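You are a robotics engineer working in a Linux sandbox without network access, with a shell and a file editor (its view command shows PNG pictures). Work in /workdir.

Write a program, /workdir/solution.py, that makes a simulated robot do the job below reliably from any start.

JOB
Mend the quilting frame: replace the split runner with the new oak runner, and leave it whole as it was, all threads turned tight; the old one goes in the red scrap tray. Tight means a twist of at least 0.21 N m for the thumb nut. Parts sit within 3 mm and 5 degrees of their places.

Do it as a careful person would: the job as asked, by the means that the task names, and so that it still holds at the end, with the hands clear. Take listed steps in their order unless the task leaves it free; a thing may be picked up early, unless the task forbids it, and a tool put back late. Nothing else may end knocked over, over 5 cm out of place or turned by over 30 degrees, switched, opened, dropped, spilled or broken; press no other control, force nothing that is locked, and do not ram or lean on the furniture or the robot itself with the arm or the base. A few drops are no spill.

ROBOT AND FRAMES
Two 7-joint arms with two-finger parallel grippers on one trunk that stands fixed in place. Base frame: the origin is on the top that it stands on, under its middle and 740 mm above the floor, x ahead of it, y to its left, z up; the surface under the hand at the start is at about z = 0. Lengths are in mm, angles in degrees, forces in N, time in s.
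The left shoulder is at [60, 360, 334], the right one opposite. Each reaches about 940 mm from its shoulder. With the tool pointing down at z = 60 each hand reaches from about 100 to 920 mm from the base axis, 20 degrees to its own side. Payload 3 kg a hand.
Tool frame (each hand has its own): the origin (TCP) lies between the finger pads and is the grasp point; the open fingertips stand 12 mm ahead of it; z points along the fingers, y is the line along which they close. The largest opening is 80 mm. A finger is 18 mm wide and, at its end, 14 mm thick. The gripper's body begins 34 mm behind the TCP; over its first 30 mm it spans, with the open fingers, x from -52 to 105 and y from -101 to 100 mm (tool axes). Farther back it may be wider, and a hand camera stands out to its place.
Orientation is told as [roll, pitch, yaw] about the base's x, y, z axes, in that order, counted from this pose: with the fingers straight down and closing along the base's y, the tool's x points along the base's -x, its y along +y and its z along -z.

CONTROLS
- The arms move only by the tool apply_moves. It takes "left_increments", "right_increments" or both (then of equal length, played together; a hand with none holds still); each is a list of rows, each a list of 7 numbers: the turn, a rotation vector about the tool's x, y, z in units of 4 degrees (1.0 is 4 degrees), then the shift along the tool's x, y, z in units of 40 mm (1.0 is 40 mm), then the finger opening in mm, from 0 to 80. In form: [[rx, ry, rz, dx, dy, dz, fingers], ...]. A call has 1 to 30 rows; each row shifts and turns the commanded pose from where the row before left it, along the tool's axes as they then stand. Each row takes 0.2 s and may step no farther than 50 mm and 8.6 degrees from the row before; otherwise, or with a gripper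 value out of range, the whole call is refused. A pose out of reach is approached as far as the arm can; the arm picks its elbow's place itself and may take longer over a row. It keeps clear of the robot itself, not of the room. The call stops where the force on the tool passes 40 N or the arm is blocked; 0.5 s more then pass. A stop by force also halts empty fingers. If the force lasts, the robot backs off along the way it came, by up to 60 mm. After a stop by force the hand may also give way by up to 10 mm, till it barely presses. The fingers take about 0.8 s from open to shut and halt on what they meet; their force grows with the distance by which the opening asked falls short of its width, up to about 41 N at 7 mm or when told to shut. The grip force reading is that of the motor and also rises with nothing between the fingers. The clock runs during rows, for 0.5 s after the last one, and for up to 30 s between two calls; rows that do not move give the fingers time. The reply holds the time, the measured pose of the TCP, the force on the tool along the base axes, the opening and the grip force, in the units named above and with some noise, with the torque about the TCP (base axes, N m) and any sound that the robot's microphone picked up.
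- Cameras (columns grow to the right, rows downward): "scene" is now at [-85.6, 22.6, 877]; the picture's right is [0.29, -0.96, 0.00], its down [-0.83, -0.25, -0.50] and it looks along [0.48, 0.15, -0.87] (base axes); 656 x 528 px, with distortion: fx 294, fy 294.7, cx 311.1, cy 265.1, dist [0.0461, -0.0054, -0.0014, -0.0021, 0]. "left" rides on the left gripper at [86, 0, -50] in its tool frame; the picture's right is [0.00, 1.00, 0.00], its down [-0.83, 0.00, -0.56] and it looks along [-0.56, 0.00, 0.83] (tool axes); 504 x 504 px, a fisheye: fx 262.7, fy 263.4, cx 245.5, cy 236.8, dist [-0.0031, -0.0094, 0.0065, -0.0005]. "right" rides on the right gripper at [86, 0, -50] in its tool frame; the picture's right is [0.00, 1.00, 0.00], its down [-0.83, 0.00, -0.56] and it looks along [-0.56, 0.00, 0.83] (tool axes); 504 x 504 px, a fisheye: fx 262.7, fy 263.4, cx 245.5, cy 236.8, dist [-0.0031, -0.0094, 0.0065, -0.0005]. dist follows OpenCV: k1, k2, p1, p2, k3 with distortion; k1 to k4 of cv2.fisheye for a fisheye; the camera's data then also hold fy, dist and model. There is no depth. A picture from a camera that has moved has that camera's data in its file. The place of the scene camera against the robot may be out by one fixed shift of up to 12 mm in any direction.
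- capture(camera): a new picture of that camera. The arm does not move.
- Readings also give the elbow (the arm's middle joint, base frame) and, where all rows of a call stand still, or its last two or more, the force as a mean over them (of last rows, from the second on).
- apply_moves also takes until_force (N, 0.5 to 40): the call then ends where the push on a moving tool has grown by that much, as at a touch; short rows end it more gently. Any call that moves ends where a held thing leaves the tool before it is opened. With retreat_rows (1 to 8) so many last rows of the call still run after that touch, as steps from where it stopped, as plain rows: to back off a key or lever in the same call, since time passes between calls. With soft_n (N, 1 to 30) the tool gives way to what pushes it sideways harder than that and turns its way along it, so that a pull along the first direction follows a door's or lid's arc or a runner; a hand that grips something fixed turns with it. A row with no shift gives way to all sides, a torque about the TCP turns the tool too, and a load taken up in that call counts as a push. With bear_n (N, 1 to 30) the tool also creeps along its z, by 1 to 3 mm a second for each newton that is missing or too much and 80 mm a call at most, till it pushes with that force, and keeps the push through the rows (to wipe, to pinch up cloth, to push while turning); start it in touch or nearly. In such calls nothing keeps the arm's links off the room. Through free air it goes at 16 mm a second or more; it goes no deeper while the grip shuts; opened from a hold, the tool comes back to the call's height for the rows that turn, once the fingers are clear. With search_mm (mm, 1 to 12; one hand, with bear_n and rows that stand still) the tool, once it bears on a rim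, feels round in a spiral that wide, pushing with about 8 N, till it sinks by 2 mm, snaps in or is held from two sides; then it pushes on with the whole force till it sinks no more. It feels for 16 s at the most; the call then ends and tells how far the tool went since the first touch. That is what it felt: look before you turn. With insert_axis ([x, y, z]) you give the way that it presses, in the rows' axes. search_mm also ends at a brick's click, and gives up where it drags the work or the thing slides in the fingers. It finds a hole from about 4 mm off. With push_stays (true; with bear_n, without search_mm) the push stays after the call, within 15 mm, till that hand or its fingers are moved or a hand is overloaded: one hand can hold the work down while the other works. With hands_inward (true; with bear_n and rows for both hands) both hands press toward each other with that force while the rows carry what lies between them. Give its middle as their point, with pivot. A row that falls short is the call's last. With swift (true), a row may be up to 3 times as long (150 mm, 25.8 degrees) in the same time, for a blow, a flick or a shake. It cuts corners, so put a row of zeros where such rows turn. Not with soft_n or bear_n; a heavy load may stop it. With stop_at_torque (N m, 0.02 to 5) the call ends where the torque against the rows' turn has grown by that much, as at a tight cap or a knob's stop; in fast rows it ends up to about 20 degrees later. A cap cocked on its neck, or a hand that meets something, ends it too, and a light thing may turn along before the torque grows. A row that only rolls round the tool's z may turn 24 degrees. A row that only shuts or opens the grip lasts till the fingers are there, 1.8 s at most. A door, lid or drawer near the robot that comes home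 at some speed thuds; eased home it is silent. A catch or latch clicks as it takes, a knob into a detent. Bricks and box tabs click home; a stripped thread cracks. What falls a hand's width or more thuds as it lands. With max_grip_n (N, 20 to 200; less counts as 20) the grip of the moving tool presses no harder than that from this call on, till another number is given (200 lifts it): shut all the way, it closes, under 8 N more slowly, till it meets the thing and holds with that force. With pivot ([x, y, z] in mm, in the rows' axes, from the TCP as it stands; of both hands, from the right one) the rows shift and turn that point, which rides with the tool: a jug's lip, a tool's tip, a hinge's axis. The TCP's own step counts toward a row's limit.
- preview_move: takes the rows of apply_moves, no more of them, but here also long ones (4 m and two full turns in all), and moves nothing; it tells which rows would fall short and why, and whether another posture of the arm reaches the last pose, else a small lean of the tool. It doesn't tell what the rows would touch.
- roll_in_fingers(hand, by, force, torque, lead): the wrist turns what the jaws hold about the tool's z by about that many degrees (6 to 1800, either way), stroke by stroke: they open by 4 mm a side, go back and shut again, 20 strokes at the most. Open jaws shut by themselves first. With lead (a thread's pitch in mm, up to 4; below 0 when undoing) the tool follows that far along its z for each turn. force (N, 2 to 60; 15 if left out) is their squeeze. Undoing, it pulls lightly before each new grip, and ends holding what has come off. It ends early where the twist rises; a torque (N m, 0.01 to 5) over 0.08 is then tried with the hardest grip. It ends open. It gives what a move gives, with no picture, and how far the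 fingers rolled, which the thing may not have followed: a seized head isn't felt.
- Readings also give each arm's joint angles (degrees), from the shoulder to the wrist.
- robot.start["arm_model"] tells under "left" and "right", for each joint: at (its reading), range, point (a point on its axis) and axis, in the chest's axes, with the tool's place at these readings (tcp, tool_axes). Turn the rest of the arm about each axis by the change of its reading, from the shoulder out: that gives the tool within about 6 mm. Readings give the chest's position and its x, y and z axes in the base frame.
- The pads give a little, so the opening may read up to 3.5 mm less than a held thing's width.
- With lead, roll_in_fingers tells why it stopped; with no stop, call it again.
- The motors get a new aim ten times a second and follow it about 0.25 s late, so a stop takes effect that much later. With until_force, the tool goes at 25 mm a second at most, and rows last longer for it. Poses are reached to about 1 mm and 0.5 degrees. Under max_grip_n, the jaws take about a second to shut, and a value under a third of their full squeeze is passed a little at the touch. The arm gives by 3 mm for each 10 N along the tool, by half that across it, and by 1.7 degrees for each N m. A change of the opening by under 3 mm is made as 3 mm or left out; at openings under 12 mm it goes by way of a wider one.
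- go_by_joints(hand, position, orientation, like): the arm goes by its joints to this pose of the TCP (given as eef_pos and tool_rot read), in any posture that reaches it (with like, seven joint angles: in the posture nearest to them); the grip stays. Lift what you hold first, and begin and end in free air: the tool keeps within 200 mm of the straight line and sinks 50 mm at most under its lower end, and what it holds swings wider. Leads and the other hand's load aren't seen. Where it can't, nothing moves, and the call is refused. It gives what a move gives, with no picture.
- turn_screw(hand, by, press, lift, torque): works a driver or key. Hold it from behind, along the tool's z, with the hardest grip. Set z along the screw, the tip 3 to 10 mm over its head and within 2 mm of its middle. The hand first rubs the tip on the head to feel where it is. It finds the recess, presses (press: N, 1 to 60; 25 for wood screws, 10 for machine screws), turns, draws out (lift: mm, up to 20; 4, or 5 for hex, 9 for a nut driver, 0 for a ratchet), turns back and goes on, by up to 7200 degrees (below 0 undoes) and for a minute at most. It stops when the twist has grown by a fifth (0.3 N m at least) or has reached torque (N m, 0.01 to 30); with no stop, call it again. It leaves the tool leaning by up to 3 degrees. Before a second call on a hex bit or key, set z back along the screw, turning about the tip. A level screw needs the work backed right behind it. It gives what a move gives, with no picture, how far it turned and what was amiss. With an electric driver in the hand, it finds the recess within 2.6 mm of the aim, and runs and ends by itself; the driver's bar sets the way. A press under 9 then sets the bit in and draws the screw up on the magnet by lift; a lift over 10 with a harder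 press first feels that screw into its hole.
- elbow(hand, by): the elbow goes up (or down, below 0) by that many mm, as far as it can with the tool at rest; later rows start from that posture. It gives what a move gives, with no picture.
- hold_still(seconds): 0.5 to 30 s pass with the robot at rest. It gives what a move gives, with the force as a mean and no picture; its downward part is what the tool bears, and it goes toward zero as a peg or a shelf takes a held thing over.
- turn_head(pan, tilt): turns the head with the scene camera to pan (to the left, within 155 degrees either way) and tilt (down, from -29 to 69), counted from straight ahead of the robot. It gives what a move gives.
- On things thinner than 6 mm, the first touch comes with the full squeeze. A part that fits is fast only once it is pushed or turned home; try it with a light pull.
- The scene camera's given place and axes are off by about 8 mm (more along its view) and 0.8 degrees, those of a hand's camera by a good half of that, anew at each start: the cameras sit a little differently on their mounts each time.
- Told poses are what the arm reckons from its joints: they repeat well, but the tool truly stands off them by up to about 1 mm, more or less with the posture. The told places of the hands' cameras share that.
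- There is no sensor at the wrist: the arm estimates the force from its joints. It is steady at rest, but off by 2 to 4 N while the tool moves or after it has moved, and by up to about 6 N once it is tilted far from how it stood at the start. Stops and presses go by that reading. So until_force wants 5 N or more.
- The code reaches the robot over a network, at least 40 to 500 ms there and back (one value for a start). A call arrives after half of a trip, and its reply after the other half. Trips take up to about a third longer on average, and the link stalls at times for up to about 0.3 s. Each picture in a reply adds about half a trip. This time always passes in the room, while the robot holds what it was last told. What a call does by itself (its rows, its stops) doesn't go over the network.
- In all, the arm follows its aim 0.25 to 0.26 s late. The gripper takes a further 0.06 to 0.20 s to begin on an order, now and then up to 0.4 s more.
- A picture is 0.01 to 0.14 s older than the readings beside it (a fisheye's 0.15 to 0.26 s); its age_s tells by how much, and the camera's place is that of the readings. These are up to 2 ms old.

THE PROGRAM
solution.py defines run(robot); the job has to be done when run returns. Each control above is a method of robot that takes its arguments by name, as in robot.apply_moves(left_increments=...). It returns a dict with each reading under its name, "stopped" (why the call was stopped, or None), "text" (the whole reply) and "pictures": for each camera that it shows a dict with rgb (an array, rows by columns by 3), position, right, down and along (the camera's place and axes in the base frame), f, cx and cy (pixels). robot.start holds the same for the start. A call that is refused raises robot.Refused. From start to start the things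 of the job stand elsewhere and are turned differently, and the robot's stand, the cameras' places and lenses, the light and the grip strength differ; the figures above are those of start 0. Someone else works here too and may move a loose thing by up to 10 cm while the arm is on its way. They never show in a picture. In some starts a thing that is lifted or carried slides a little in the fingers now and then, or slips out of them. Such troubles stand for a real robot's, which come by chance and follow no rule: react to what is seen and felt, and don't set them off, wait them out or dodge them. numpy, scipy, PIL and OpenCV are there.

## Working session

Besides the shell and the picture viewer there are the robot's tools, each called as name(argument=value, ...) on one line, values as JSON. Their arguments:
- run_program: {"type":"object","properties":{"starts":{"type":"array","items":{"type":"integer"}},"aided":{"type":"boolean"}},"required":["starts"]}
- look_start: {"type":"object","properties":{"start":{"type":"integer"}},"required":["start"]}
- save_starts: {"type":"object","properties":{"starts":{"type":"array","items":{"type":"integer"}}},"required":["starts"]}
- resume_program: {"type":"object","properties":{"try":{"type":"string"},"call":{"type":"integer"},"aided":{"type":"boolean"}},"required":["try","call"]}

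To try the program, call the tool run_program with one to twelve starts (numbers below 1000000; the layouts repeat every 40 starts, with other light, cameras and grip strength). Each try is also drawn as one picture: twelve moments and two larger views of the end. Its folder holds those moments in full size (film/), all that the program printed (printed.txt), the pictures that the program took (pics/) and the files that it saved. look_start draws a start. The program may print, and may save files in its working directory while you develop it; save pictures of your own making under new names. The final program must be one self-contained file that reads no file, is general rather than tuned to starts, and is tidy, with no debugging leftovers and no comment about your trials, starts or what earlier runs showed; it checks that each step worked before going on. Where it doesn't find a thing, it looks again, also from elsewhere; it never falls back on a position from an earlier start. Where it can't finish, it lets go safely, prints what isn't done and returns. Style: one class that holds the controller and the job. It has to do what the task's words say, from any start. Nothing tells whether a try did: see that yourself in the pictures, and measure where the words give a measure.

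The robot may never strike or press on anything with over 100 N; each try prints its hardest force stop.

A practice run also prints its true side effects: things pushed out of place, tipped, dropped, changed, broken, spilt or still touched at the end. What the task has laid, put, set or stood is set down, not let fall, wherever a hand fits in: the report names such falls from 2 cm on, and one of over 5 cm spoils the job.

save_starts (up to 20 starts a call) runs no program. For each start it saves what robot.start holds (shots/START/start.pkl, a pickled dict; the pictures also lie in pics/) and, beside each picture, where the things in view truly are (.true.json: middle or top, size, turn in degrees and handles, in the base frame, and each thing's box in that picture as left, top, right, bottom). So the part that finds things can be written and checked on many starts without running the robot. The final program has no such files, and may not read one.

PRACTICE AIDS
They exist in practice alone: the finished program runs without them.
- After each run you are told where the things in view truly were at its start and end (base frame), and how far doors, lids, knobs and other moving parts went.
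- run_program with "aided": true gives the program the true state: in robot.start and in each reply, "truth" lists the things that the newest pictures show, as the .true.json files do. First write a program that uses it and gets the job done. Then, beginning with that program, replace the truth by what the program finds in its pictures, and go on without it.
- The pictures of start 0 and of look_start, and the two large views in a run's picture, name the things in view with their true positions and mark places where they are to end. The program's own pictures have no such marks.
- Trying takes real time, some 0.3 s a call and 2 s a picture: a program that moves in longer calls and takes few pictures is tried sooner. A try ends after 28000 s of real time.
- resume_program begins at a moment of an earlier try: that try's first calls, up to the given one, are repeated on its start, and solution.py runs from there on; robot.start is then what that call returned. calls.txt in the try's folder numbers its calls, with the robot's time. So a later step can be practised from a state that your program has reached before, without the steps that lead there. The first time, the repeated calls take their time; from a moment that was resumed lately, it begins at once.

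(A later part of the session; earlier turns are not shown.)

```bash
cd /workdir; mkdir -p dev; cat > dev/truth.py <<'E'
import json,glob,pickle,numpy as np
def things(s):
    out=[]
    for c in ['scene','left','right']:
        for t in json.load(open(f'/workdir/shots/{s}/pics/000_{c}.true.json'))['things']:
            key=(t['name'],tuple(t.get('centre',t.get('top'))))
            if key not in [k for k,_ in out]: out.append((key,t))
    return [t for _,t in out]
def start(s): return pickle.load(open(f'/workdir/shots/{s}/start.pkl','rb'))
E
cd dev; python3 -c "
from truth import *
for s in range(40):
    T=things(s); st=start(s)
    print('---',s,'L',st['left_eef_pos'],'R',st['right_eef_pos'],st['head pan, tilt'], 'chest',st['chest position'], st['arm_model']['left']['point'][0])
    for t in T:
        if t['name'] in('thumb nut','frame stretcher','scrap tray'): continue
        print('   ',t['name'],t.get('centre'),t.get('size'),t.get('yaw'))
" | head -330
```

```text
--- 0 L [431.5, 547.4, 365.3] R [558.4, 41.7, 358.4] [16.9, 60.1] chest [0.0, -0.1, 334.0] [60.0, 360.0, 0.0]
    frame stand [427.0, 360.0, 48.0] [286.0, 224.0, 96.0] -137.0
    oak runner [480.0, 303.0, 59.0] [300.0, 30.0, 18.0] -137.0
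    oak runner [366.0, -37.0, 9.0] [300.0, 30.0, 18.0] 4.0
    split runner [374.0, 417.0, 59.0] [300.0, 30.0, 18.0] -137.0
    quilting frame leaflet [679.0, -114.0, 133.0] [420.0, 193.0, 265.0] -91.0
    red doll quilt [474.0, 724.0, 19.0] None None
    red scrap tray [380.0, -169.0, 11.0] [90.0, 345.0, 22.0] -91.0
--- 1 L [681.8, 13.2, 265.2] R [493.1, -456.3, 271.1] [-16.4, 61.5] chest [0.1, 0.2, 333.9] [60.0, 360.0, 0.0]
    frame stand [331.0, -171.0, 48.0] [286.0, 224.0, 96.0] -43.0
    oak runner [384.0, -114.0, 59.0] [300.0, 30.0, 18.0] -43.0
    oak runner [594.0, 30.0, 9.0] [300.0, 30.0, 18.0] 89.0
    split runner [278.0, -228.0, 59.0] [300.0, 30.0, 18.0] -43.0
    red scrap tray [696.0, 17.0, 11.0] [90.0, 345.0, 22.0] 7.0
    quilting frame leaflet [659.0, 331.0, 133.0] [420.0, 193.0, 265.0] -1.0
    blue doll quilt [988.0, 148.0, 22.0] None None
--- 2 L [513.6, 141.1, 291.0] R [488.6, -292.7, 307.4] [-6.2, 59.5] chest [0.0, 0.1, 334.0] [60.0, 360.0, 0.0]
    frame stand [342.0, -70.0, 48.0] [286.0, 224.0, 96.0] -10.0
    oak runner [356.0, 7.0, 59.0] [300.0, 30.0, 18.0] -10.0
    oak runner [609.0, -9.0, 9.0] [300.0, 30.0, 18.0] 89.0
    split runner [329.0, -147.0, 59.0] [300.0, 30.0, 18.0] -10.0
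    quilting frame leaflet [651.0, 327.0, 133.0] [420.0, 193.0, 265.0] 4.0
    red scrap tray [715.0, 16.0, 11.0] [90.0, 345.0, 22.0] 6.0
--- 3 L [604.0, 294.8, 313.2] R [613.3, -160.3, 301.0] [15.0, 63.9] chest [-0.0, 0.0, 334.1] [60.0, 360.0, 0.0]
    frame stand [286.0, 25.0, 48.0] [286.0, 224.0, 96.0] 39.0
    oak runner [237.0, 86.0, 59.0] [300.0, 30.0, 18.0] 39.0
    oak runner [609.0, 12.0, 9.0] [300.0, 30.0, 18.0] 84.0
    split runner [335.0, -35.0, 59.0] [300.0, 30.0, 18.0] 39.0
    quilting frame leaflet [692.0, 322.0, 133.0] [420.0, 193.0, 265.0] -1.0
    red scrap tray [718.0, 32.0, 11.0] [90.0, 345.0, 22.0] 1.0
--- 4 L [425.4, 519.7, 343.7] R [479.0, 77.0, 272.4] [21.5, 63.8] chest [0.1, -0.1, 334.0] [60.0, 360.0, 0.0]
    frame stand [232.0, 117.0, 48.0] [286.0, 224.0, 96.0] 10.0
    oak runner [219.0, 193.0, 59.0] [300.0, 30.0, 18.0] 10.0
    oak runner [468.0, 342.0, 9.0] [300.0, 30.0, 18.0] 129.0
    split runner [245.0, 40.0, 59.0] [300.0, 30.0, 18.0] 10.0
    quilting frame leaflet [306.0, 626.0, 133.0] [420.0, 193.0, 265.0] 47.0
    red scrap tray [561.0, 449.0, 11.0] [90.0, 345.0, 22.0] 37.0
--- 5 L [405.8, 567.3, 325.5] R [483.4, 37.0, 261.7] [15.4, 65.6] chest [-0.1, -0.1, 334.0] [60.0, 360.0, 0.0]
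    frame stand [319.0, 359.0, 48.0] [286.0, 224.0, 96.0] -74.0
    oak runner [394.0, 381.0, 59.0] [300.0, 30.0, 18.0] -74.0
    oak runner [263.0, -19.0, 9.0] [300.0, 30.0, 18.0] 3.0
    split runner [245.0, 337.0, 59.0] [300.0, 30.0, 18.0] -74.0
    quilting frame leaflet [577.0, -141.0, 133.0] [420.0, 193.0, 265.0] -92.0
    red doll quilt [374.0, 724.0, 19.0] None None
    red scrap tray [270.0, -164.0, 11.0] [90.0, 345.0, 22.0] -102.0
--- 6 L [522.1, 153.7, 356.9] R [576.8, -346.1, 328.0] [-12.3, 63.9] chest [-0.2, 0.0, 333.8] [60.0, 360.0, 0.0]
    frame stand [238.0, -67.0, 48.0] [286.0, 224.0, 96.0] -23.0
    oak runner [269.0, 5.0, 59.0] [300.0, 30.0, 18.0] -23.0
    oak runner [583.0, 6.0, 9.0] [300.0, 30.0, 18.0] 89.0
    split runner [207.0, -139.0, 59.0] [300.0, 30.0, 18.0] -23.0
    quilting frame leaflet [688.0, 330.0, 133.0] [420.0, 193.0, 265.0] -2.0
    red scrap tray [712.0, 22.0, 11.0] [90.0, 345.0, 22.0] -1.0
--- 7 L [500.8, 448.5, 262.8] R [616.0, -38.9, 263.8] [15.8, 62.0] chest [0.1, 0.0, 333.9] [60.0, 360.0, 0.0]
    frame stand [363.0, 16.0, 48.0] [286.0, 224.0, 96.0] 2.0
    oak runner [361.0, 94.0, 59.0] [300.0, 30.0, 18.0] 2.0
    oak runner [482.0, 361.0, 9.0] [300.0, 30.0, 18.0] 143.0
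    split runner [366.0, -62.0, 59.0] [300.0, 30.0, 18.0] 2.0
    red scrap tray [550.0, 441.0, 11.0] [90.0, 345.0, 22.0] 45.0
    quilting frame leaflet [317.0, 632.0, 133.0] [420.0, 193.0, 265.0] 42.0
    blue doll quilt [665.0, 732.0, 22.0] None None
--- 8 L [499.8, 389.8, 280.2] R [525.3, -84.3, 274.7] [6.9, 63.0] chest [0.0, 0.0, 333.9] [60.0, 360.0, 0.0]
    frame stand [262.0, 67.0, 48.0] [286.0, 224.0, 96.0] 3.0
    oak runner [258.0, 145.0, 59.0] [300.0, 30.0, 18.0] 3.0
    oak runner [477.0, 13.0, 9.0] [300.0, 30.0, 18.0] 95.0
    split runner [266.0, -11.0, 59.0] [300.0, 30.0, 18.0] 3.0
    quilting frame leaflet [586.0, 329.0, 133.0] [420.0, 193.0, 265.0] 1.0
    red scrap tray [609.0, 28.0, 11.0] [90.0, 345.0, 22.0] 8.0
--- 9 L [545.9, 283.0, 331.6] R [562.7, -206.1, 344.2] [0.0, 62.7] chest [0.1, 0.0, 334.0] [60.0, 360.0, 0.0]
    frame stand [228.0, 25.0, 48.0] [286.0, 224.0, 96.0] -64.0
    oak runner [298.0, 59.0, 59.0] [300.0, 30.0, 18.0] -64.0
    oak runner [577.0, -6.0, 9.0] [300.0, 30.0, 18.0] 76.0
    split runner [158.0, -10.0, 59.0] [300.0, 30.0, 18.0] -64.0
    quilting frame leaflet [667.0, 330.0, 133.0] [420.0, 193.0, 265.0] -4.0
    red scrap tray [696.0, 18.0, 11.0] [90.0, 345.0, 22.0] -2.0
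--- 10 L [430.4, 472.3, 287.7] R [556.4, 58.7, 268.8] [18.7, 61.0] chest [0.1, -0.0, 334.0] [60.0, 360.0, 0.0]
    frame stand [504.0, 341.0, 48.0] [286.0, 224.0, 96.0] -85.0
    oak runner [581.0, 348.0, 59.0] [300.0, 30.0, 18.0] -85.0
    oak runner [351.0, -46.0, 9.0] [300.0, 30.0, 18.0] -5.0
    split runner [426.0, 334.0, 59.0] [300.0, 30.0, 18.0] -85.0
    quilting frame leaflet [675.0, -103.0, 133.0] [420.0, 193.0, 265.0] -87.0
    red doll quilt [474.0, 724.0, 19.0] None None
    red scrap tray [367.0, -163.0, 11.0] [90.0, 345.0, 22.0] -86.0
--- 11 L [595.9, 73.3, 315.9] R [456.6, -352.6, 270.2] [-4.3, 62.6] chest [0.1, -0.2, 333.9] [60.0, 360.0, 0.0]
    frame stand [240.0, -109.0, 48.0] [286.0, 224.0, 96.0] -54.0
    oak runner [303.0, -63.0, 59.0] [300.0, 30.0, 18.0] -54.0
    oak runner [572.0, -1.0, 9.0] [300.0, 30.0, 18.0] 82.0
    split runner [177.0, -155.0, 59.0] [300.0, 30.0, 18.0] -54.0
    red scrap tray [707.0, 21.0, 11.0] [90.0, 345.0, 22.0] 6.0
    quilting frame leaflet [650.0, 342.0, 133.0] [420.0, 193.0, 265.0] 0.0
--- 12 L [506.6, 149.5, 323.6] R [541.2, -307.3, 321.1] [-2.6, 61.9] chest [0.1, 0.1, 334.0] [60.0, 360.0, 0.0]
    frame stand [266.0, -59.0, 48.0] [286.0, 224.0, 96.0] 35.0
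    oak runner [221.0, 5.0, 59.0] [300.0, 30.0, 18.0] 35.0
    oak runner [596.0, 9.0, 9.0] [300.0, 30.0, 18.0] 96.0
    split runner [310.0, -123.0, 59.0] [300.0, 30.0, 18.0] 35.0
    quilting frame leaflet [655.0, 330.0, 133.0] [420.0, 193.0, 265.0] 4.0
    red scrap tray [704.0, 27.0, 11.0] [90.0, 345.0, 22.0] -1.0
--- 13 L [513.7, 205.4, 362.9] R [594.3, -331.0, 352.0] [-9.5, 60.8] chest [-0.1, 0.0, 333.9] [60.0, 360.0, 0.0]
    frame stand [317.0, -82.0, 48.0] [286.0, 224.0, 96.0] 16.0
    oak runner [296.0, -7.0, 59.0] [300.0, 30.0, 18.0] 16.0
    oak runner [581.0, 18.0, 9.0] [300.0, 30.0, 18.0] 95.0
    split runner [339.0, -157.0, 59.0] [300.0, 30.0, 18.0] 16.0
    quilting frame leaflet [662.0, 319.0, 133.0] [420.0, 193.0, 265.0] 0.0
    red scrap tray [700.0, 26.0, 11.0] [90.0, 345.0, 22.0] -8.0
--- 14 L [661.9, 176.4, 292.5] R [584.5, -305.7, 266.6] [-1.8, 59.9] chest [0.0, 0.1, 333.9] [60.0, 360.0, 0.0]
    frame stand [333.0, -44.0, 48.0] [286.0, 224.0, 96.0] -71.0
    oak runner [407.0, -19.0, 59.0] [300.0, 30.0, 18.0] -71.0
    oak runner [568.0, 29.0, 9.0] [300.0, 30.0, 18.0] 89.0
    split runner [259.0, -69.0, 59.0] [300.0, 30.0, 18.0] -71.0
    quilting frame leaflet [671.0, 320.0, 133.0] [420.0, 193.0, 265.0] 2.0
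    red scrap tray [696.0, 23.0, 11.0] [90.0, 345.0, 22.0] 8.0
    blue doll quilt [988.0, 148.0, 22.0] None None
--- 15 L [625.5, 161.2, 344.8] R [505.6, -368.9, 350.2] [-3.6, 60.6] chest [-0.0, 0.0, 333.8] [60.0, 360.0, 0.0]
    frame stand [320.0, -106.0, 48.0] [286.0, 224.0, 96.0] 22.0
    oak runner [291.0, -34.0, 59.0] [300.0, 30.0, 18.0] 22.0
    oak runner [577.0, 24.0, 9.0] [300.0, 30.0, 18.0] 70.0
    split runner [349.0, -179.0, 59.0] [300.0, 30.0, 18.0] 22.0
    quilting frame leaflet [658.0, 323.0, 133.0] [420.0, 193.0, 265.0] 3.0
    red scrap tray [716.0, 21.0, 11.0] [90.0, 345.0, 22.0] -2.0
--- 16 L [579.9, 182.3, 290.0] R [590.8, -227.3, 350.7] [1.1, 64.1] chest [-0.0, 0.1, 334.1] [60.0, 360.0, 0.0]
    frame stand [253.0, -29.0, 48.0] [286.0, 224.0, 96.0] 19.0
    oak runner [227.0, 45.0, 59.0] [300.0, 30.0, 18.0] 19.0
    oak runner [478.0, 22.0, 9.0] [300.0, 30.0, 18.0] 84.0
    split runner [278.0, -103.0, 59.0] [300.0, 30.0, 18.0] 19.0
    quilting frame leaflet [580.0, 329.0, 133.0] [420.0, 193.0, 265.0] 2.0
    red scrap tray [593.0, 31.0, 11.0] [90.0, 345.0, 22.0] 4.0
    blue doll quilt [888.0, 148.0, 22.0] None None
--- 17 L [448.4, 500.0, 263.0] R [584.2, -89.2, 335.9] [13.5, 64.6] chest [0.2, -0.1, 334.1] [60.0, 360.0, 0.0]
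    frame stand [303.0, 25.0, 48.0] [286.0, 224.0, 96.0] -8.0
    oak runner [314.0, 102.0, 59.0] [300.0, 30.0, 18.0] -8.0
    oak runner [394.0, 350.0, 9.0] [300.0, 30.0, 18.0] 135.0
    split runner [292.0, -52.0, 59.0] [300.0, 30.0, 18.0] -8.0
    red scrap tray [469.0, 442.0, 11.0] [90.0, 345.0, 22.0] 42.0
    quilting frame leaflet [248.0, 634.0, 133.0] [420.0, 193.0, 265.0] 46.0
    blue doll quilt [594.0, 732.0, 22.0] None None
--- 18 L [461.1, 494.1, 364.6] R [589.1, 100.3, 328.3] [19.3, 60.8] chest [0.1, -0.1, 334.0] [60.0, 360.0, 0.0]
    frame stand [407.0, 375.0, 48.0] [286.0, 224.0, 96.0] -49.0
    oak runner [466.0, 426.0, 59.0] [300.0, 30.0, 18.0] -49.0
    oak runner [356.0, -43.0, 9.0] [300.0, 30.0, 18.0] -12.0
    split runner [348.0, 324.0, 59.0] [300.0, 30.0, 18.0] -49.0
    quilting frame leaflet [673.0, -99.0, 133.0] [420.0, 193.0, 265.0] -93.0
    red doll quilt [474.0, 724.0, 19.0] None None
--- 19 L [349.0, 475.1, 264.4] R [626.7, 17.7, 329.0] [13.3, 63.4] chest [-0.0, 0.1, 334.1] [60.0, 360.0, 0.0]
    frame stand [278.0, 79.0, 48.0] [286.0, 224.0, 96.0] 52.0
    oak runner [216.0, 127.0, 59.0] [300.0, 30.0, 18.0] 52.0
    oak runner [444.0, 299.0, 9.0] [300.0, 30.0, 18.0] 137.0
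    split runner [339.0, 31.0, 59.0] [300.0, 30.0, 18.0] 52.0
    quilting frame leaflet [292.0, 605.0, 133.0] [420.0, 193.0, 265.0] 44.0
    red scrap tray [511.0, 418.0, 11.0] [90.0, 345.0, 22.0] 44.0
    blue doll quilt [629.0, 697.0, 22.0] None None
--- 20 L [456.3, 492.7, 298.1] R [553.4, 84.0, 358.8] [22.2, 60.8] chest [0.2, 0.1, 334.1] [60.0, 360.0, 0.0]
    frame stand [378.0, 375.0, 48.0] [286.0, 224.0, 96.0] -57.0
    oak runner [444.0, 417.0, 59.0] [300.0, 30.0, 18.0] -57.0
    oak runner [342.0, -28.0, 9.0] [300.0, 30.0, 18.0] 1.0
    split runner [313.0, 332.0, 59.0] [300.0, 30.0, 18.0] -57.0
    quilting frame leaflet [688.0, -112.0, 133.0] [420.0, 193.0, 265.0] -90.0
    red doll quilt [474.0, 724.0, 19.0] None None
--- 21 L [444.9, 503.3, 354.5] R [552.5, 88.4, 330.5] [17.5, 63.6] chest [-0.1, 0.0, 334.0] [60.0, 360.0, 0.0]
    frame stand [248.0, 93.0, 48.0] [286.0, 224.0, 96.0] 54.0
    oak runner [185.0, 139.0, 59.0] [300.0, 30.0, 18.0] 54.0
    oak runner [437.0, 385.0, 9.0] [300.0, 30.0, 18.0] 127.0
    split runner [311.0, 47.0, 59.0] [300.0, 30.0, 18.0] 54.0
    quilting frame leaflet [272.0, 659.0, 133.0] [420.0, 193.0, 265.0] 44.0
    red scrap tray [522.0, 482.0, 11.0] [90.0, 345.0, 22.0] 35.0
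--- 22 L [528.9, 264.5, 316.5] R [537.0, -223.4, 297.4] [6.9, 61.6] chest [-0.2, -0.2, 334.0] [60.0, 360.0, 0.0]
    frame stand [272.0, 13.0, 48.0] [286.0, 224.0, 96.0] 5.0
    oak runner [265.0, 91.0, 59.0] [300.0, 30.0, 18.0] 5.0
    oak runner [583.0, 15.0, 9.0] [300.0, 30.0, 18.0] 91.0
    split runner [280.0, -64.0, 59.0] [300.0, 30.0, 18.0] 5.0
    quilting frame leaflet [655.0, 327.0, 133.0] [420.0, 193.0, 265.0] -3.0
    red scrap tray [693.0, 26.0, 11.0] [90.0, 345.0, 22.0] 8.0
--- 23 L [543.7, 85.5, 307.2] R [473.4, -405.0, 301.8] [-8.6, 63.2] chest [-0.2, 0.1, 334.1] [60.0, 360.0, 0.0]
    frame stand [313.0, -146.0, 48.0] [286.0, 224.0, 96.0] 46.0
    oak runner [256.0, -92.0, 59.0] [300.0, 30.0, 18.0] 46.0
    oak runner [585.0, 29.0, 9.0] [300.0, 30.0, 18.0] 106.0
    split runner [369.0, -200.0, 59.0] [300.0, 30.0, 18.0] 46.0
    quilting frame leaflet [661.0, 320.0, 133.0] [420.0, 193.0, 265.0] 1.0
    red scrap tray [712.0, 21.0, 11.0] [90.0, 345.0, 22.0] -2.0
--- 24 L [576.5, 276.0, 322.7] R [592.4, -117.7, 298.4] [0.7, 60.9] chest [0.1, 0.1, 334.1] [60.0, 360.0, 0.0]
    frame stand [296.0, 45.0, 48.0] [286.0, 224.0, 96.0] 16.0
    oak runner [274.0, 120.0, 59.0] [300.0, 30.0, 18.0] 16.0
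    oak runner [601.0, 17.0, 9.0] [300.0, 30.0, 18.0] 91.0
    split runner [318.0, -29.0, 59.0] [300.0, 30.0, 18.0] 16.0
    quilting frame leaflet [672.0, 328.0, 133.0] [420.0, 193.0, 265.0] 3.0
    red scrap tray [702.0, 29.0, 11.0] [90.0, 345.0, 22.0] 5.0
--- 25 L [381.7, 472.7, 286.8] R [551.7, 95.7, 364.9] [19.4, 64.5] chest [0.1, -0.0, 334.2] [60.0, 360.0, 0.0]
    frame stand [256.0, 129.0, 48.0] [286.0, 224.0, 96.0] 17.0
    oak runner [233.0, 204.0, 59.0] [300.0, 30.0, 18.0] 17.0
    oak runner [410.0, 346.0, 9.0] [300.0, 30.0, 18.0] 130.0
    split runner [279.0, 55.0, 59.0] [300.0, 30.0, 18.0] 17.0
    quilting frame leaflet [247.0, 634.0, 133.0] [420.0, 193.0, 265.0] 42.0
    red scrap tray [476.0, 431.0, 11.0] [90.0, 345.0, 22.0] 47.0
    blue doll quilt [594.0, 732.0, 22.0] None None
--- 26 L [624.3, 295.1, 345.0] R [519.4, -207.3, 324.2] [-3.7, 61.9] chest [0.1, 0.2, 334.1] [60.0, 360.0, 0.0]
    frame stand [335.0, -38.0, 48.0] [286.0, 224.0, 96.0] 29.0
    oak runner [297.0, 31.0, 59.0] [300.0, 30.0, 18.0] 29.0
    oak runner [573.0, 23.0, 9.0] [300.0, 30.0, 18.0] 93.0
    split runner [373.0, -106.0, 59.0] [300.0, 30.0, 18.0] 29.0
    quilting frame leaflet [675.0, 319.0, 133.0] [420.0, 193.0, 265.0] 0.0
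    red scrap tray [699.0, 19.0, 11.0] [90.0, 345.0, 22.0] 6.0
--- 27 L [393.7, 544.4, 278.4] R [555.2, 71.3, 276.3] [27.6, 64.6] chest [0.1, -0.0, 334.1] [60.0, 360.0, 0.0]
    frame stand [218.0, 165.0, 48.0] [286.0, 224.0, 96.0] 23.0
    oak runner [188.0, 237.0, 59.0] [300.0, 30.0, 18.0] 23.0
    oak runner [325.0, 419.0, 9.0] [300.0, 30.0, 18.0] 128.0
    split runner [248.0, 94.0, 59.0] [300.0, 30.0, 18.0] 23.0
    red scrap tray [408.0, 522.0, 11.0] [90.0, 345.0, 22.0] 32.0
    quilting frame leaflet [156.0, 699.0, 133.0] [420.0, 193.0, 265.0] 45.0
    blue doll quilt [523.0, 803.0, 22.0] None None
--- 28 L [542.0, 256.0, 352.4] R [515.3, -242.7, 264.5] [-8.0, 63.9] chest [-0.2, 0.0, 334.0] [60.0, 360.0, 0.0]
    frame stand [248.0, -24.0, 48.0] [286.0, 224.0, 96.0] 67.0
    oak runner [176.0, 7.0, 59.0] [300.0, 30.0, 18.0] 67.0
    oak runner [550.0, 26.0, 9.0] [300.0, 30.0, 18.0] 95.0
    split runner [319.0, -55.0, 59.0] [300.0, 30.0, 18.0] 67.0
    quilting frame leaflet [629.0, 324.0, 133.0] [420.0, 193.0, 265.0] -5.0
    red scrap tray [650.0, 20.0, 11.0] [90.0, 345.0, 22.0] 0.0
--- 29 L [513.5, 171.3, 340.6] R [632.6, -298.5, 360.0] [6.7, 60.5] chest [-0.1, 0.1, 334.1] [60.0, 360.0, 0.0]
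    frame stand [354.0, -30.0, 48.0] [286.0, 224.0, 96.0] -19.0
    oak runner [379.0, 44.0, 59.0] [300.0, 30.0, 18.0] -19.0
    oak runner [588.0, -7.0, 9.0] [300.0, 30.0, 18.0] 88.0
    split runner [329.0, -104.0, 59.0] [300.0, 30.0, 18.0] -19.0
    quilting frame leaflet [662.0, 340.0, 133.0] [420.0, 193.0, 265.0] 1.0
    red scrap tray [688.0, 28.0, 11.0] [90.0, 345.0, 22.0] -5.0
--- 30 L [584.3, 294.9, 362.8] R [636.8, -205.5, 341.8] [8.0, 62.2] chest [0.3, -0.2, 334.1] [60.0, 360.0, 0.0]
    frame stand [310.0, -10.0, 48.0] [286.0, 224.0, 96.0] 40.0
    oak runner [260.0, 50.0, 59.0] [300.0, 30.0, 18.0] 40.0
    oak runner [600.0, 1.0, 9.0] [300.0, 30.0, 18.0] 90.0
    split runner [360.0, -69.0, 59.0] [300.0, 30.0, 18.0] 40.0
    quilting frame leaflet [668.0, 328.0, 133.0] [420.0, 193.0, 265.0] -4.0
    red scrap tray [713.0, 22.0, 11.0] [90.0, 345.0, 22.0] -6.0
--- 31 L [543.2, 184.3, 309.1] R [468.8, -314.6, 322.3] [-12.6, 62.6] chest [0.2, -0.2, 334.3] [60.0, 360.0, 0.0]
    frame stand [283.0, -95.0, 48.0] [286.0, 224.0, 96.0] 41.0
    oak runner [232.0, -37.0, 59.0] [300.0, 30.0, 18.0] 41.0
    oak runner [580.0, 2.0, 9.0] [300.0, 30.0, 18.0] 88.0
    split runner [335.0, -154.0, 59.0] [300.0, 30.0, 18.0] 41.0
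    quilting frame leaflet [688.0, 338.0, 133.0] [420.0, 193.0, 265.0] 1.0
    red scrap tray [697.0, 28.0, 11.0] [90.0, 345.0, 22.0] 6.0
--- 32 L [545.5, 242.9, 338.0] R [543.8, -222.5, 360.3] [-1.8, 59.8] chest [-0.0, -0.1, 334.2] [60.0, 360.0, 0.0]
    frame stand [344.0, 8.0, 48.0] [286.0, 224.0, 96.0] 37.0
    oak runner [297.0, 70.0, 59.0] [300.0, 30.0, 18.0] 37.0
    oak runner [572.0, 8.0, 9.0] [300.0, 30.0, 18.0] 84.0
    split runner [390.0, -54.0, 59.0] [300.0, 30.0, 18.0] 37.0
    quilting frame leaflet [648.0, 326.0, 133.0] [420.0, 193.0, 265.0] 4.0
    red scrap tray [721.0, 17.0, 11.0] [90.0, 345.0, 22.0] 5.0
--- 33 L [535.6, 98.3, 299.8] R [442.1, -321.9, 319.3] [-11.1, 61.4] chest [0.1, -0.1, 334.1] [60.0, 360.0, 0.0]
    frame stand [298.0, -98.0, 48.0] [286.0, 224.0, 96.0] -30.0
    oak runner [337.0, -30.0, 59.0] [300.0, 30.0, 18.0] -30.0
    oak runner [604.0, 13.0, 9.0] [300.0, 30.0, 18.0] 88.0
    split runner [259.0, -165.0, 59.0] [300.0, 30.0, 18.0] -30.0
    quilting frame leaflet [673.0, 331.0, 133.0] [420.0, 193.0, 265.0] 2.0
    red scrap tray [704.0, 20.0, 11.0] [90.0, 345.0, 22.0] 7.0
--- 34 L [478.8, 289.4, 303.6] R [631.8, -142.9, 321.8] [2.3, 59.7] chest [-0.0, -0.2, 334.0] [60.0, 360.0, 0.0]
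    frame stand [365.0, 34.0, 48.0] [286.0, 224.0, 96.0] 39.0
    oak runner [316.0, 95.0, 59.0] [300.0, 30.0, 18.0] 39.0
    oak runner [597.0, -9.0, 9.0] [300.0, 30.0, 18.0] 88.0
    split runner [413.0, -27.0, 59.0] [300.0, 30.0, 18.0] 39.0
    quilting frame leaflet [667.0, 326.0, 133.0] [420.0, 193.0, 265.0] 0.0
    red scrap tray [709.0, 17.0, 11.0] [90.0, 345.0, 22.0] 8.0
--- 35 L [501.7, 268.1, 298.1] R [553.9, -171.1, 341.7] [1.9, 62.7] chest [0.1, -0.1, 334.0] [60.0, 360.0, 0.0]
    frame stand [320.0, 72.0, 48.0] [286.0, 224.0, 96.0] 6.0
    oak runner [312.0, 150.0, 59.0] [300.0, 30.0, 18.0] 6.0
    oak runner [583.0, 24.0, 9.0] [300.0, 30.0, 18.0] 95.0
    split runner [328.0, -5.0, 59.0] [300.0, 30.0, 18.0] 6.0
    quilting frame leaflet [681.0, 330.0, 133.0] [420.0, 193.0, 265.0] -2.0
    red scrap tray [689.0, 36.0, 11.0] [90.0, 345.0, 22.0] 2.0
--- 36 L [640.9, 235.1, 320.2] R [476.9, -197.7, 323.1] [1.3, 60.2] chest [-0.2, 0.0, 334.0] [60.0, 360.0, 0.0]
    frame stand [327.0, -53.0, 48.0] [286.0, 224.0, 96.0] -41.0
    oak runner [378.0, 6.0, 59.0] [300.0, 30.0, 18.0] -41.0
    oak runner [586.0, 13.0, 9.0] [300.0, 30.0, 18.0] 91.0
    split runner [276.0, -112.0, 59.0] [300.0, 30.0, 18.0] -41.0
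    quilting frame leaflet [673.0, 325.0, 133.0] [420.0, 193.0, 265.0] 2.0
    red scrap tray [710.0, 15.0, 11.0] [90.0, 345.0, 22.0] 15.0
--- 37 L [403.5, 483.4, 364.9] R [582.6, 33.8, 335.2] [8.7, 61.4] chest [-0.1, 0.0, 334.0] [60.0, 360.0, 0.0]
    frame stand [431.0, 307.0, 48.0] [286.0, 224.0, 96.0] -107.0
    oak runner [505.0, 285.0, 59.0] [300.0, 30.0, 18.0] -107.0
    oak runner [300.0, -71.0, 9.0] [300.0, 30.0, 18.0] -3.0
    split runner [356.0, 329.0, 59.0] [300.0, 30.0, 18.0] -107.0
    quilting frame leaflet [635.0, -186.0, 133.0] [420.0, 193.0, 265.0] -88.0
    red doll quilt [424.0, 674.0, 19.0] None None
--- 38 L [647.8, 231.0, 275.6] R [491.9, -334.4, 341.2] [-7.4, 62.5] chest [0.0, 0.1, 334.0] [60.0, 360.0, 0.0]
    frame stand [259.0, -94.0, 48.0] [286.0, 224.0, 96.0] 45.0
    oak runner [204.0, -39.0, 59.0] [300.0, 30.0, 18.0] 45.0
    oak runner [585.0, 28.0, 9.0] [300.0, 30.0, 18.0] 86.0
    split runner [314.0, -150.0, 59.0] [300.0, 30.0, 18.0] 45.0
    quilting frame leaflet [688.0, 338.0, 133.0] [420.0, 193.0, 265.0] 1.0
    red scrap tray [698.0, 32.0, 11.0] [90.0, 345.0, 22.0] -8.0
    blue doll quilt [988.0, 148.0, 22.0] None None
--- 39 L [531.5, 174.9, 279.7] R [531.3, -313.5, 295.6] [-5.2, 62.6] chest [0.1, 0.2, 333.8] [60.0, 360.0, 0.0]
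    frame stand [228.0, -83.0, 48.0] [286.0, 224.0, 96.0] -3.0
    oak runner [232.0, -5.0, 59.0] [300.0, 30.0, 18.0] -3.0
    oak runner [586.0, 20.0, 9.0] [300.0, 30.0, 18.0] 81.0
    split runner [224.0, -161.0, 59.0] [300.0, 30.0, 18.0] -3.0
    quilting frame leaflet [674.0, 324.0, 133.0] [420.0, 193.0, 265.0] 0.0
    red scrap tray [705.0, 21.0, 11.0] [90.0, 345.0, 22.0] -6.0
```

```bash
cd /workdir/dev; python3 -c "
from truth import *
import cv2
for name,ss in [('a',range(0,6)),('b',[7,9,10,18,27,37])]:
    ims=[start(s)['pictures']['scene']['rgb'] for s in ss]
    cv2.imwrite(f'm_{name}.png',np.vstack([np.hstack(ims[:3]),np.hstack(ims[3:])])[:,:,::-1])
im=start(0)['pictures']['right']['rgb'][140:370,0:310]
cv2.imwrite('leaf.png',cv2.resize(im[::-1,::-1,::-1],None,fx=4,fy=4,interpolation=cv2.INTER_CUBIC))
"
```

```text
(no output)
```

View /workdir/dev/m_a.png

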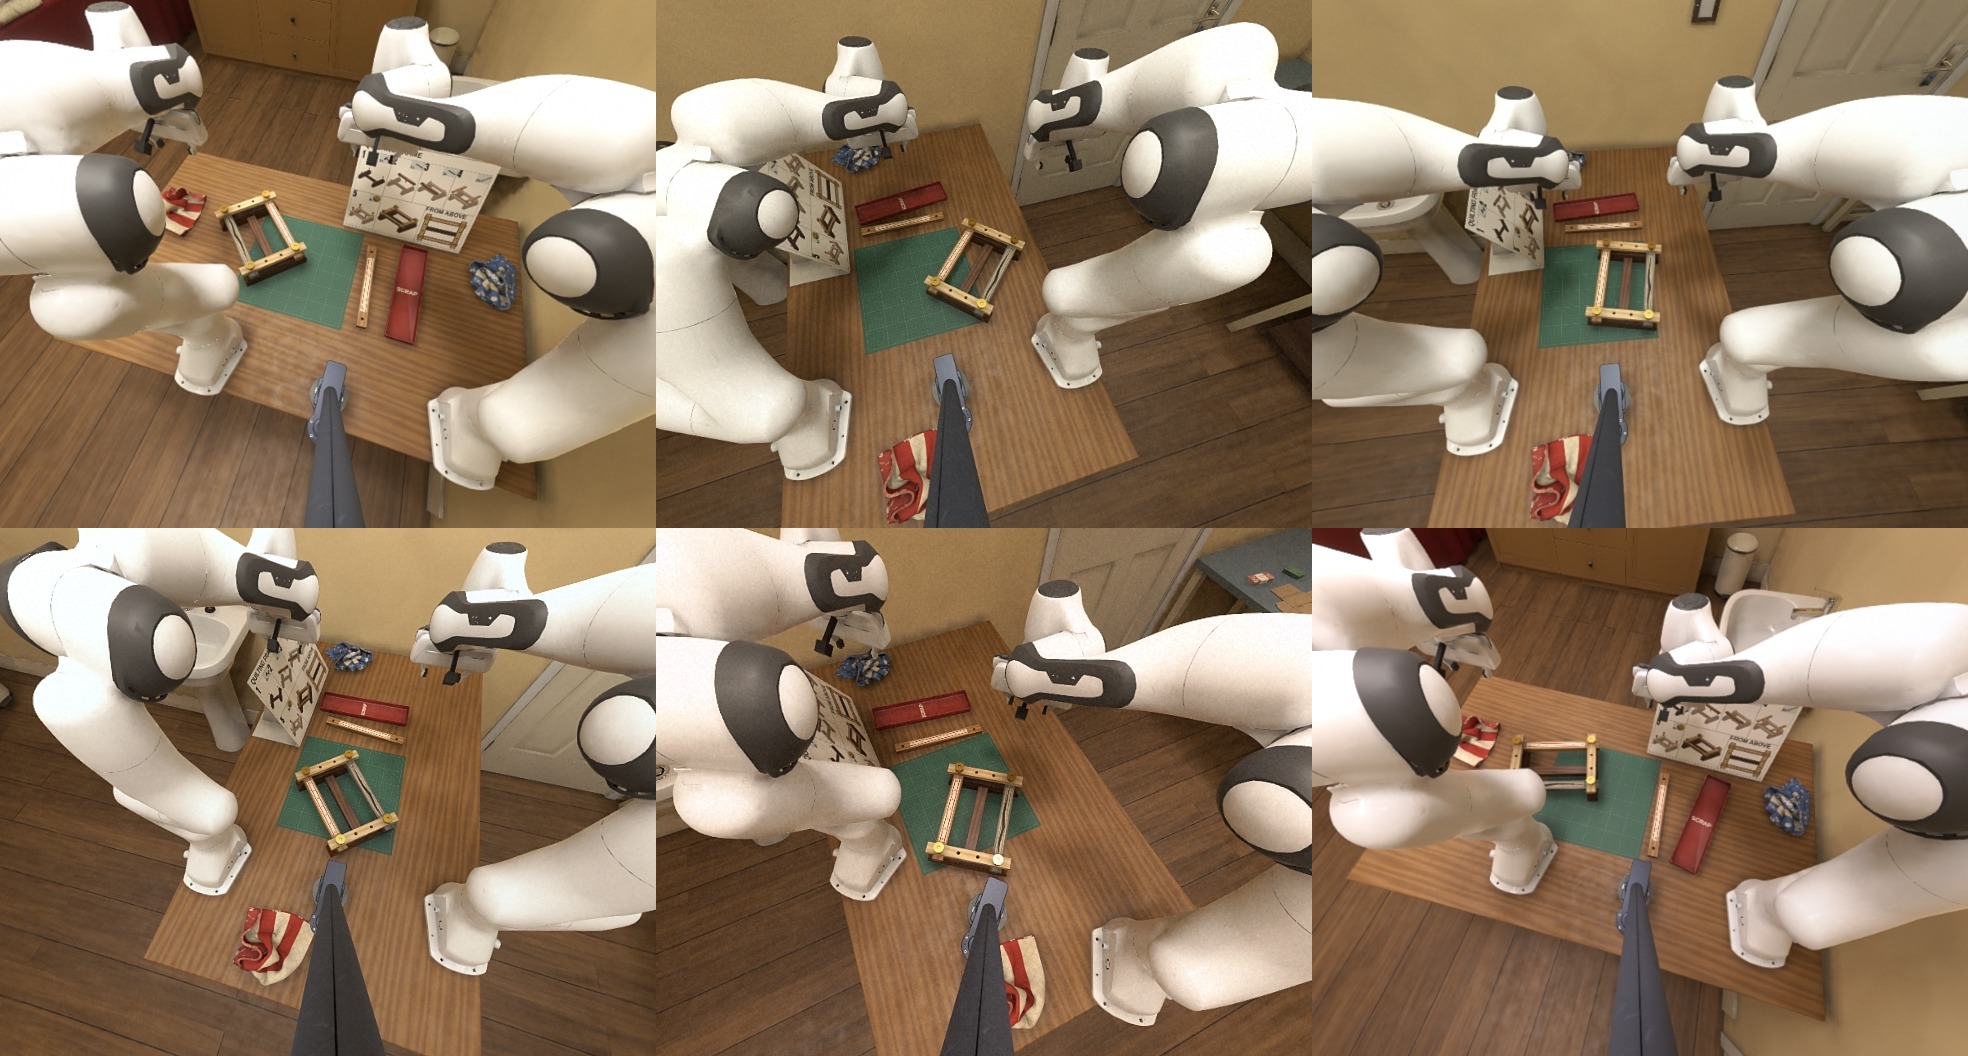

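View /workdir/dev/leaf.png

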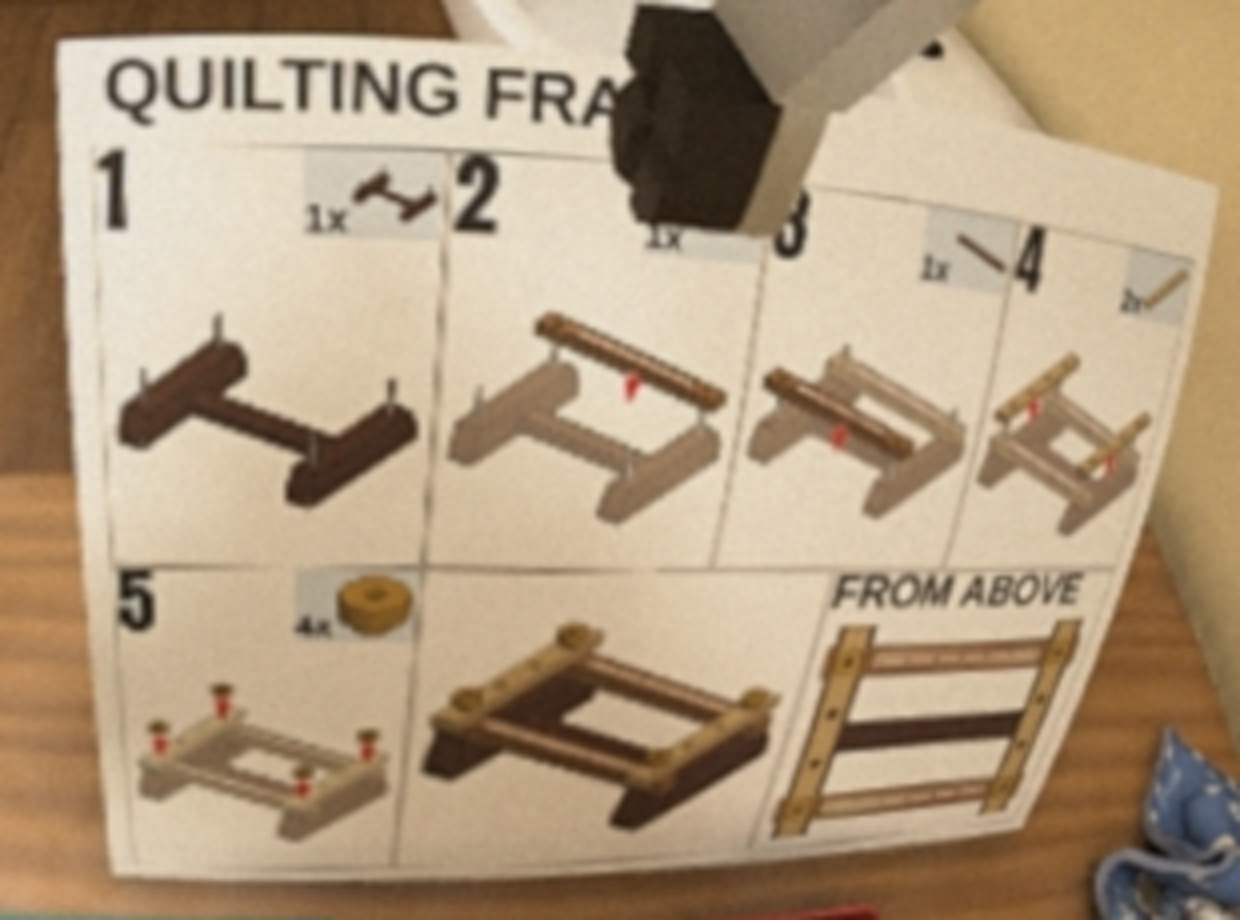

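```bash
cd /workdir; cat > dev/base.py <<'E'
import numpy as np, cv2, pickle
from scipy.spatial.transform import Rotation as Rot
R0=np.diag([-1.,1,-1])
def rpy2R(r): return Rot.from_euler('xyz',r,degrees=True).as_matrix()@R0
def R2rpy(R): return Rot.from_matrix(R@R0).as_euler('xyz',degrees=True)
class B:
    def __init__(s,robot):
        s.r=robot; s.last=dict(robot.start); s.grip={'left':80,'right':80}; s.shots=[]
    def call(s,name,**k):
        o=getattr(s.r,name)(**k); s.last.update(o); return o
    def pose(s,h): return np.array(s.last[h+'_eef_pos'],float),rpy2R(s.last[h+'_tool_rot'])
    def rows(s,h,p,R,step=40,rstep=8,g=None):
        p0,Ra=s.pose(h); rv=Rot.from_matrix(Ra.T@R).as_rotvec()
        n=int(max(1,np.ceil(np.linalg.norm(p-p0)/step),np.ceil(np.degrees(np.linalg.norm(rv))/rstep)))
        out=[];Rc=Ra
        for i in range(n):
            out.append([*(np.degrees(rv)/n/4),*(Rc.T@(p-p0)/n/40),s.grip[h]])
            Rc=Rc@Rot.from_rotvec(rv/n).as_matrix()
        return [[float(v) for v in r] for r in out]
    def move(s,h,p,rpy,g=None,step=40,**k):
        if g is not None: s.grip[h]=g
        rows=s.rows(h,np.array(p,float),rpy2R(rpy),step)
        for i in range(0,len(rows),30):
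            o=s.call('apply_moves',**{h+'_increments':rows[i:i+30]},**k)
        s.show(h,o,f'move {np.round(p,1)} {rpy}')
        return o
    def fingers(s,h,g,**k):
        s.grip[h]=g
        o=s.call('apply_moves',**{h+'_increments':[[0,0,0,0,0,0,g]]},**k); s.show(h,o,f'fingers {g}'); return o
    def show(s,h,o,t=''):
        print(t,'-> t',o['time_s'],o[h+'_eef_pos'],o[h+'_tool_rot'],'F',o[h+'_contact_force'],'T',o[h+'_ft_torque'],'w',o[h+'_grip_width'],o[h+'_grasp_force'],'q',o[h+'_joint angles'],o['stopped'],list(o.get('pictures',{})))
    def cap(s,c):
        o=s.call('capture',camera=c); s.shots.append((c,o)); return o
    def save(s): pickle.dump(s.shots,open('shots.pkl','wb'))
E
cat dev/base.py > solution.py; cat >> solution.py <<'E'
def run(robot):
    b=B(robot); h='right'
    T=robot.start['truth']
    T=T['things'] if isinstance(T,dict) else T
    nuts=[np.array(t['centre']) for t in T if t['name']=='thumb nut']
    print(nuts)
    o=b.move(h,[400,-70,260],[0,0,0]); print(o['text']); print([k for k in o])
    o=b.cap(h); print(o['text'])
    b.move(h,[420,-70,180],[0,0,0]); b.cap(h)
    n=min(nuts,key=lambda p:np.hypot(p[0]-450,p[1]+170))
    b.move(h,n+[30,0,60],[0,0,0]); b.cap(h)
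    b.move(h,n+[0,0,30],[0,0,0]); b.cap(h)
    b.move(h,n+[0,0,30],[0,0,0],g=45)
    b.move(h,n+[0,0,6],[0,0,0],g=45); b.cap(h)
    b.fingers(h,0); b.cap(h)
    for i in range(5):
        o=b.call('roll_in_fingers',hand=h,by=-1800,force=30,lead=-1.0); print(o['text'])
        b.cap(h)
        if o[h+'_grip_width']<30: break
    b.grip[h]=0 if o[h+'_grip_width']<30 else 45
    p,R=b.pose(h)
    b.move(h,p+[0,0,25],R2rpy(R)); b.cap(h)
    b.move(h,p+[0,0,25],[0,0,0]); b.cap(h)
    b.move(h,p+[50,0,20],[0,0,0]); b.cap(h)
    b.move(h,[640,-100,100],[0,0,0]); b.cap(h)
    b.move(h,[660,0,140],[0,0,0]); b.cap(h)
    b.save()
E
```

```text
(no output)
```

run_program(starts=[2], aided=true)

```text
start 2: the program ran to its end; ended at 195 s after 29 calls; force stops 0; side effects: frame nut is still touched; picture: runs/004_start2/film.png
truly, at the start (base frame, mm): frame stand middle [342.0, -70.0, 48.0], turned -10.0 degrees; oak runner middle [356.0, 7.0, 59.0], turned -10.0 degrees; oak runner middle [609.0, -9.0, 9.0], turned 89.0 degrees; frame stretcher middle [219.0, -48.0, 75.0], turned 80.0 degrees; frame stretcher middle [466.0, -92.0, 75.0], turned 80.0 degrees; thumb nut middle [206.0, -125.0, 90.0], turned -10.0 degrees; thumb nut middle [233.0, 29.0, 90.0], turned -10.0 degrees; thumb nut middle [452.0, -168.0, 90.0], turned -10.0 degrees; thumb nut middle [479.0, -15.0, 90.0], turned -10.0 degrees; split runner middle [329.0, -147.0, 59.0], turned -10.0 degrees; scrap tray top [715.0, 16.0, 4.0], turned 6.0 degrees; quilting frame leaflet middle [651.0, 327.0, 133.0], turned 4.0 degrees; red scrap tray middle [715.0, 16.0, 11.0], turned 6.0 degrees
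truly, at the end (base frame, mm): frame stand middle [340.0, -73.0, 48.0], turned -11.0 degrees; oak runner middle [355.0, 3.0, 59.0], turned -11.0 degrees; oak runner middle [609.0, -9.0, 9.0], turned 89.0 degrees; frame stretcher middle [217.0, -49.0, 75.0], turned 79.0 degrees; frame stretcher middle [463.0, -97.0, 75.0], turned 79.0 degrees; thumb nut middle [202.0, -125.0, 90.0], turned -11.0 degrees; thumb nut middle [233.0, 28.0, 90.0], turned -11.0 degrees; thumb nut middle [449.0, -174.0, 127.0], turned 91.0 degrees; thumb nut middle [478.0, -21.0, 90.0], turned -11.0 degrees; split runner middle [325.0, -150.0, 59.0], turned -11.0 degrees; scrap tray top [715.0, 16.0, 4.0], turned 6.0 degrees; quilting frame leaflet middle [651.0, 327.0, 133.0], turned 4.0 degrees; red scrap tray middle [715.0, 16.0, 11.0], turned 6.0 degrees
]
left_ft_torque: [0.1, 0.0, 0.03]
left_grip_width: 80.0
left_grasp_force: 0.0
left_joint angles: [-5.3, -5.6, 30.6, 130.6, 3.5, 54.3, 23.1]
left_elbow: [103.9, 322.0, 655.1]
right_eef_pos: [448.3, -171.8, 105.5]
right_tool_rot: [-0.4, 0.4, -97.6]
right_contact_force: [0.1, 0.3, -1.0]
right_mean force: [0.07, 0.23, -1.02]
right_ft_torque: [-0.1, -0.06, 0.06]
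right_grip_width: 41.7
right_grasp_force: 0.1
right_joint angles: [-44.6, 20.0, 64.0, 148.2, -38.7, 28.5, -209.2]
right_elbow: [213.1, -407.2, 619.1]
chest position: [0.0, 0.1, 334.0]
chest axes: [[1.0, 0.0, 0.0], [0.0, 1.0, 0.0], [0.0, 0.0, 1.0]]
head pan, tilt: [-6.2, 59.5]
fingers rolled: -900.0
strokes: 6
time_s: 188.9
left_eef_pos: [513.6, 141.0, 291.0]
left_tool_rot: [0.0, 0.0, 0.0]
left_contact_force: [0.0, -1.0, 0.5]
left_ft_torque: [0.15, -0.02, 0.06]
left_grip_width: 80.0
left_grasp_force: 0.1
left_joint angles: [-5.3, -5.6, 30.6, 130.6, 3.5, 54.3, 23.1]
left_elbow: [103.9, 322.0, 655.1]
right_eef_pos: [447.5, -174.3, 111.5]
right_tool_rot: [-0.1, 0.1, -97.3]
right_contact_force: [-1.5, -0.7, -1.6]
right_ft_torque: [-0.07, -0.17, 0.12]
right_grip_width: 26.6
right_grasp_force: 29.0
right_joint angles: [-51.6, 23.2, 70.3, 148.0, -44.4, 31.8, -205.8]
right_elbow: [213.8, -428.9, 614.1]
chest position: [0.0, 0.1, 334.0]
chest axes: [[1.0, 0.0, 0.0], [0.0, 1.0, 0.0], [0.0, 0.0, 1.0]]
head pan, tilt: [-6.2, 59.5]
fingers rolled: -360.0
strokes: 3
stopped: it has come off its thread and is still held
move [ 447.5 -174.3  136.5] [ -0.1   0.1 -97.3] -> t 189.9 [447.3, -174.2, 137.7] [0.0, 0.1, -97.2] F [0.6, -0.7, -2.9] T [0.01, 0.03, -0.13] w 26.6 36.7 q [-62.7, 25.6, 82.5, 148.0, -44.8, 37.3, -205.5] None []
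move [ 447.5 -174.3  136.5] [0, 0, 0] -> t 191.7 [448.2, -175.0, 136.7] [-0.2, 0.2, -74.6] F [-1.1, 0.0, -1.0] T [-0.3, -0.17, -0.07] w 26.6 36.3 q [-66.6, 82.4, 90.4, 143.5, -84.9, 84.1, -208.7] None []
move [ 497.5 -174.3  131.5] [0, 0, 0] -> t 192.6 [448.2, -174.6, 136.2] [-0.2, 0.2, -74.1] F [-0.9, -0.3, -1.2] T [-0.16, -0.19, 0.08] w 26.6 36.6 q [-66.2, 93.7, 92.0, 143.3, -90.3, 94.1, -208.8] None []
move [ 640 -100  100] [0, 0, 0] -> t 193.6 [448.2, -174.5, 136.2] [-0.2, 0.2, -74.1] F [-1.0, -0.2, -1.2] T [-0.18, -0.19, 0.08] w 26.6 36.8 q [-66.2, 93.7, 92.0, 143.3, -90.3, 94.1, -208.8] None []
move [660   0 140] [0, 0, 0] -> t 194.5 [449.2, -174.6, 136.3] [-0.2, 0.2, -74.1] F [-0.8, -0.4, -0.7] T [-0.15, -0.18, -0.02] w 26.6 36.7 q [-66.0, 96.5, 92.4, 143.1, -91.7, 96.6, -209.0] None []
```

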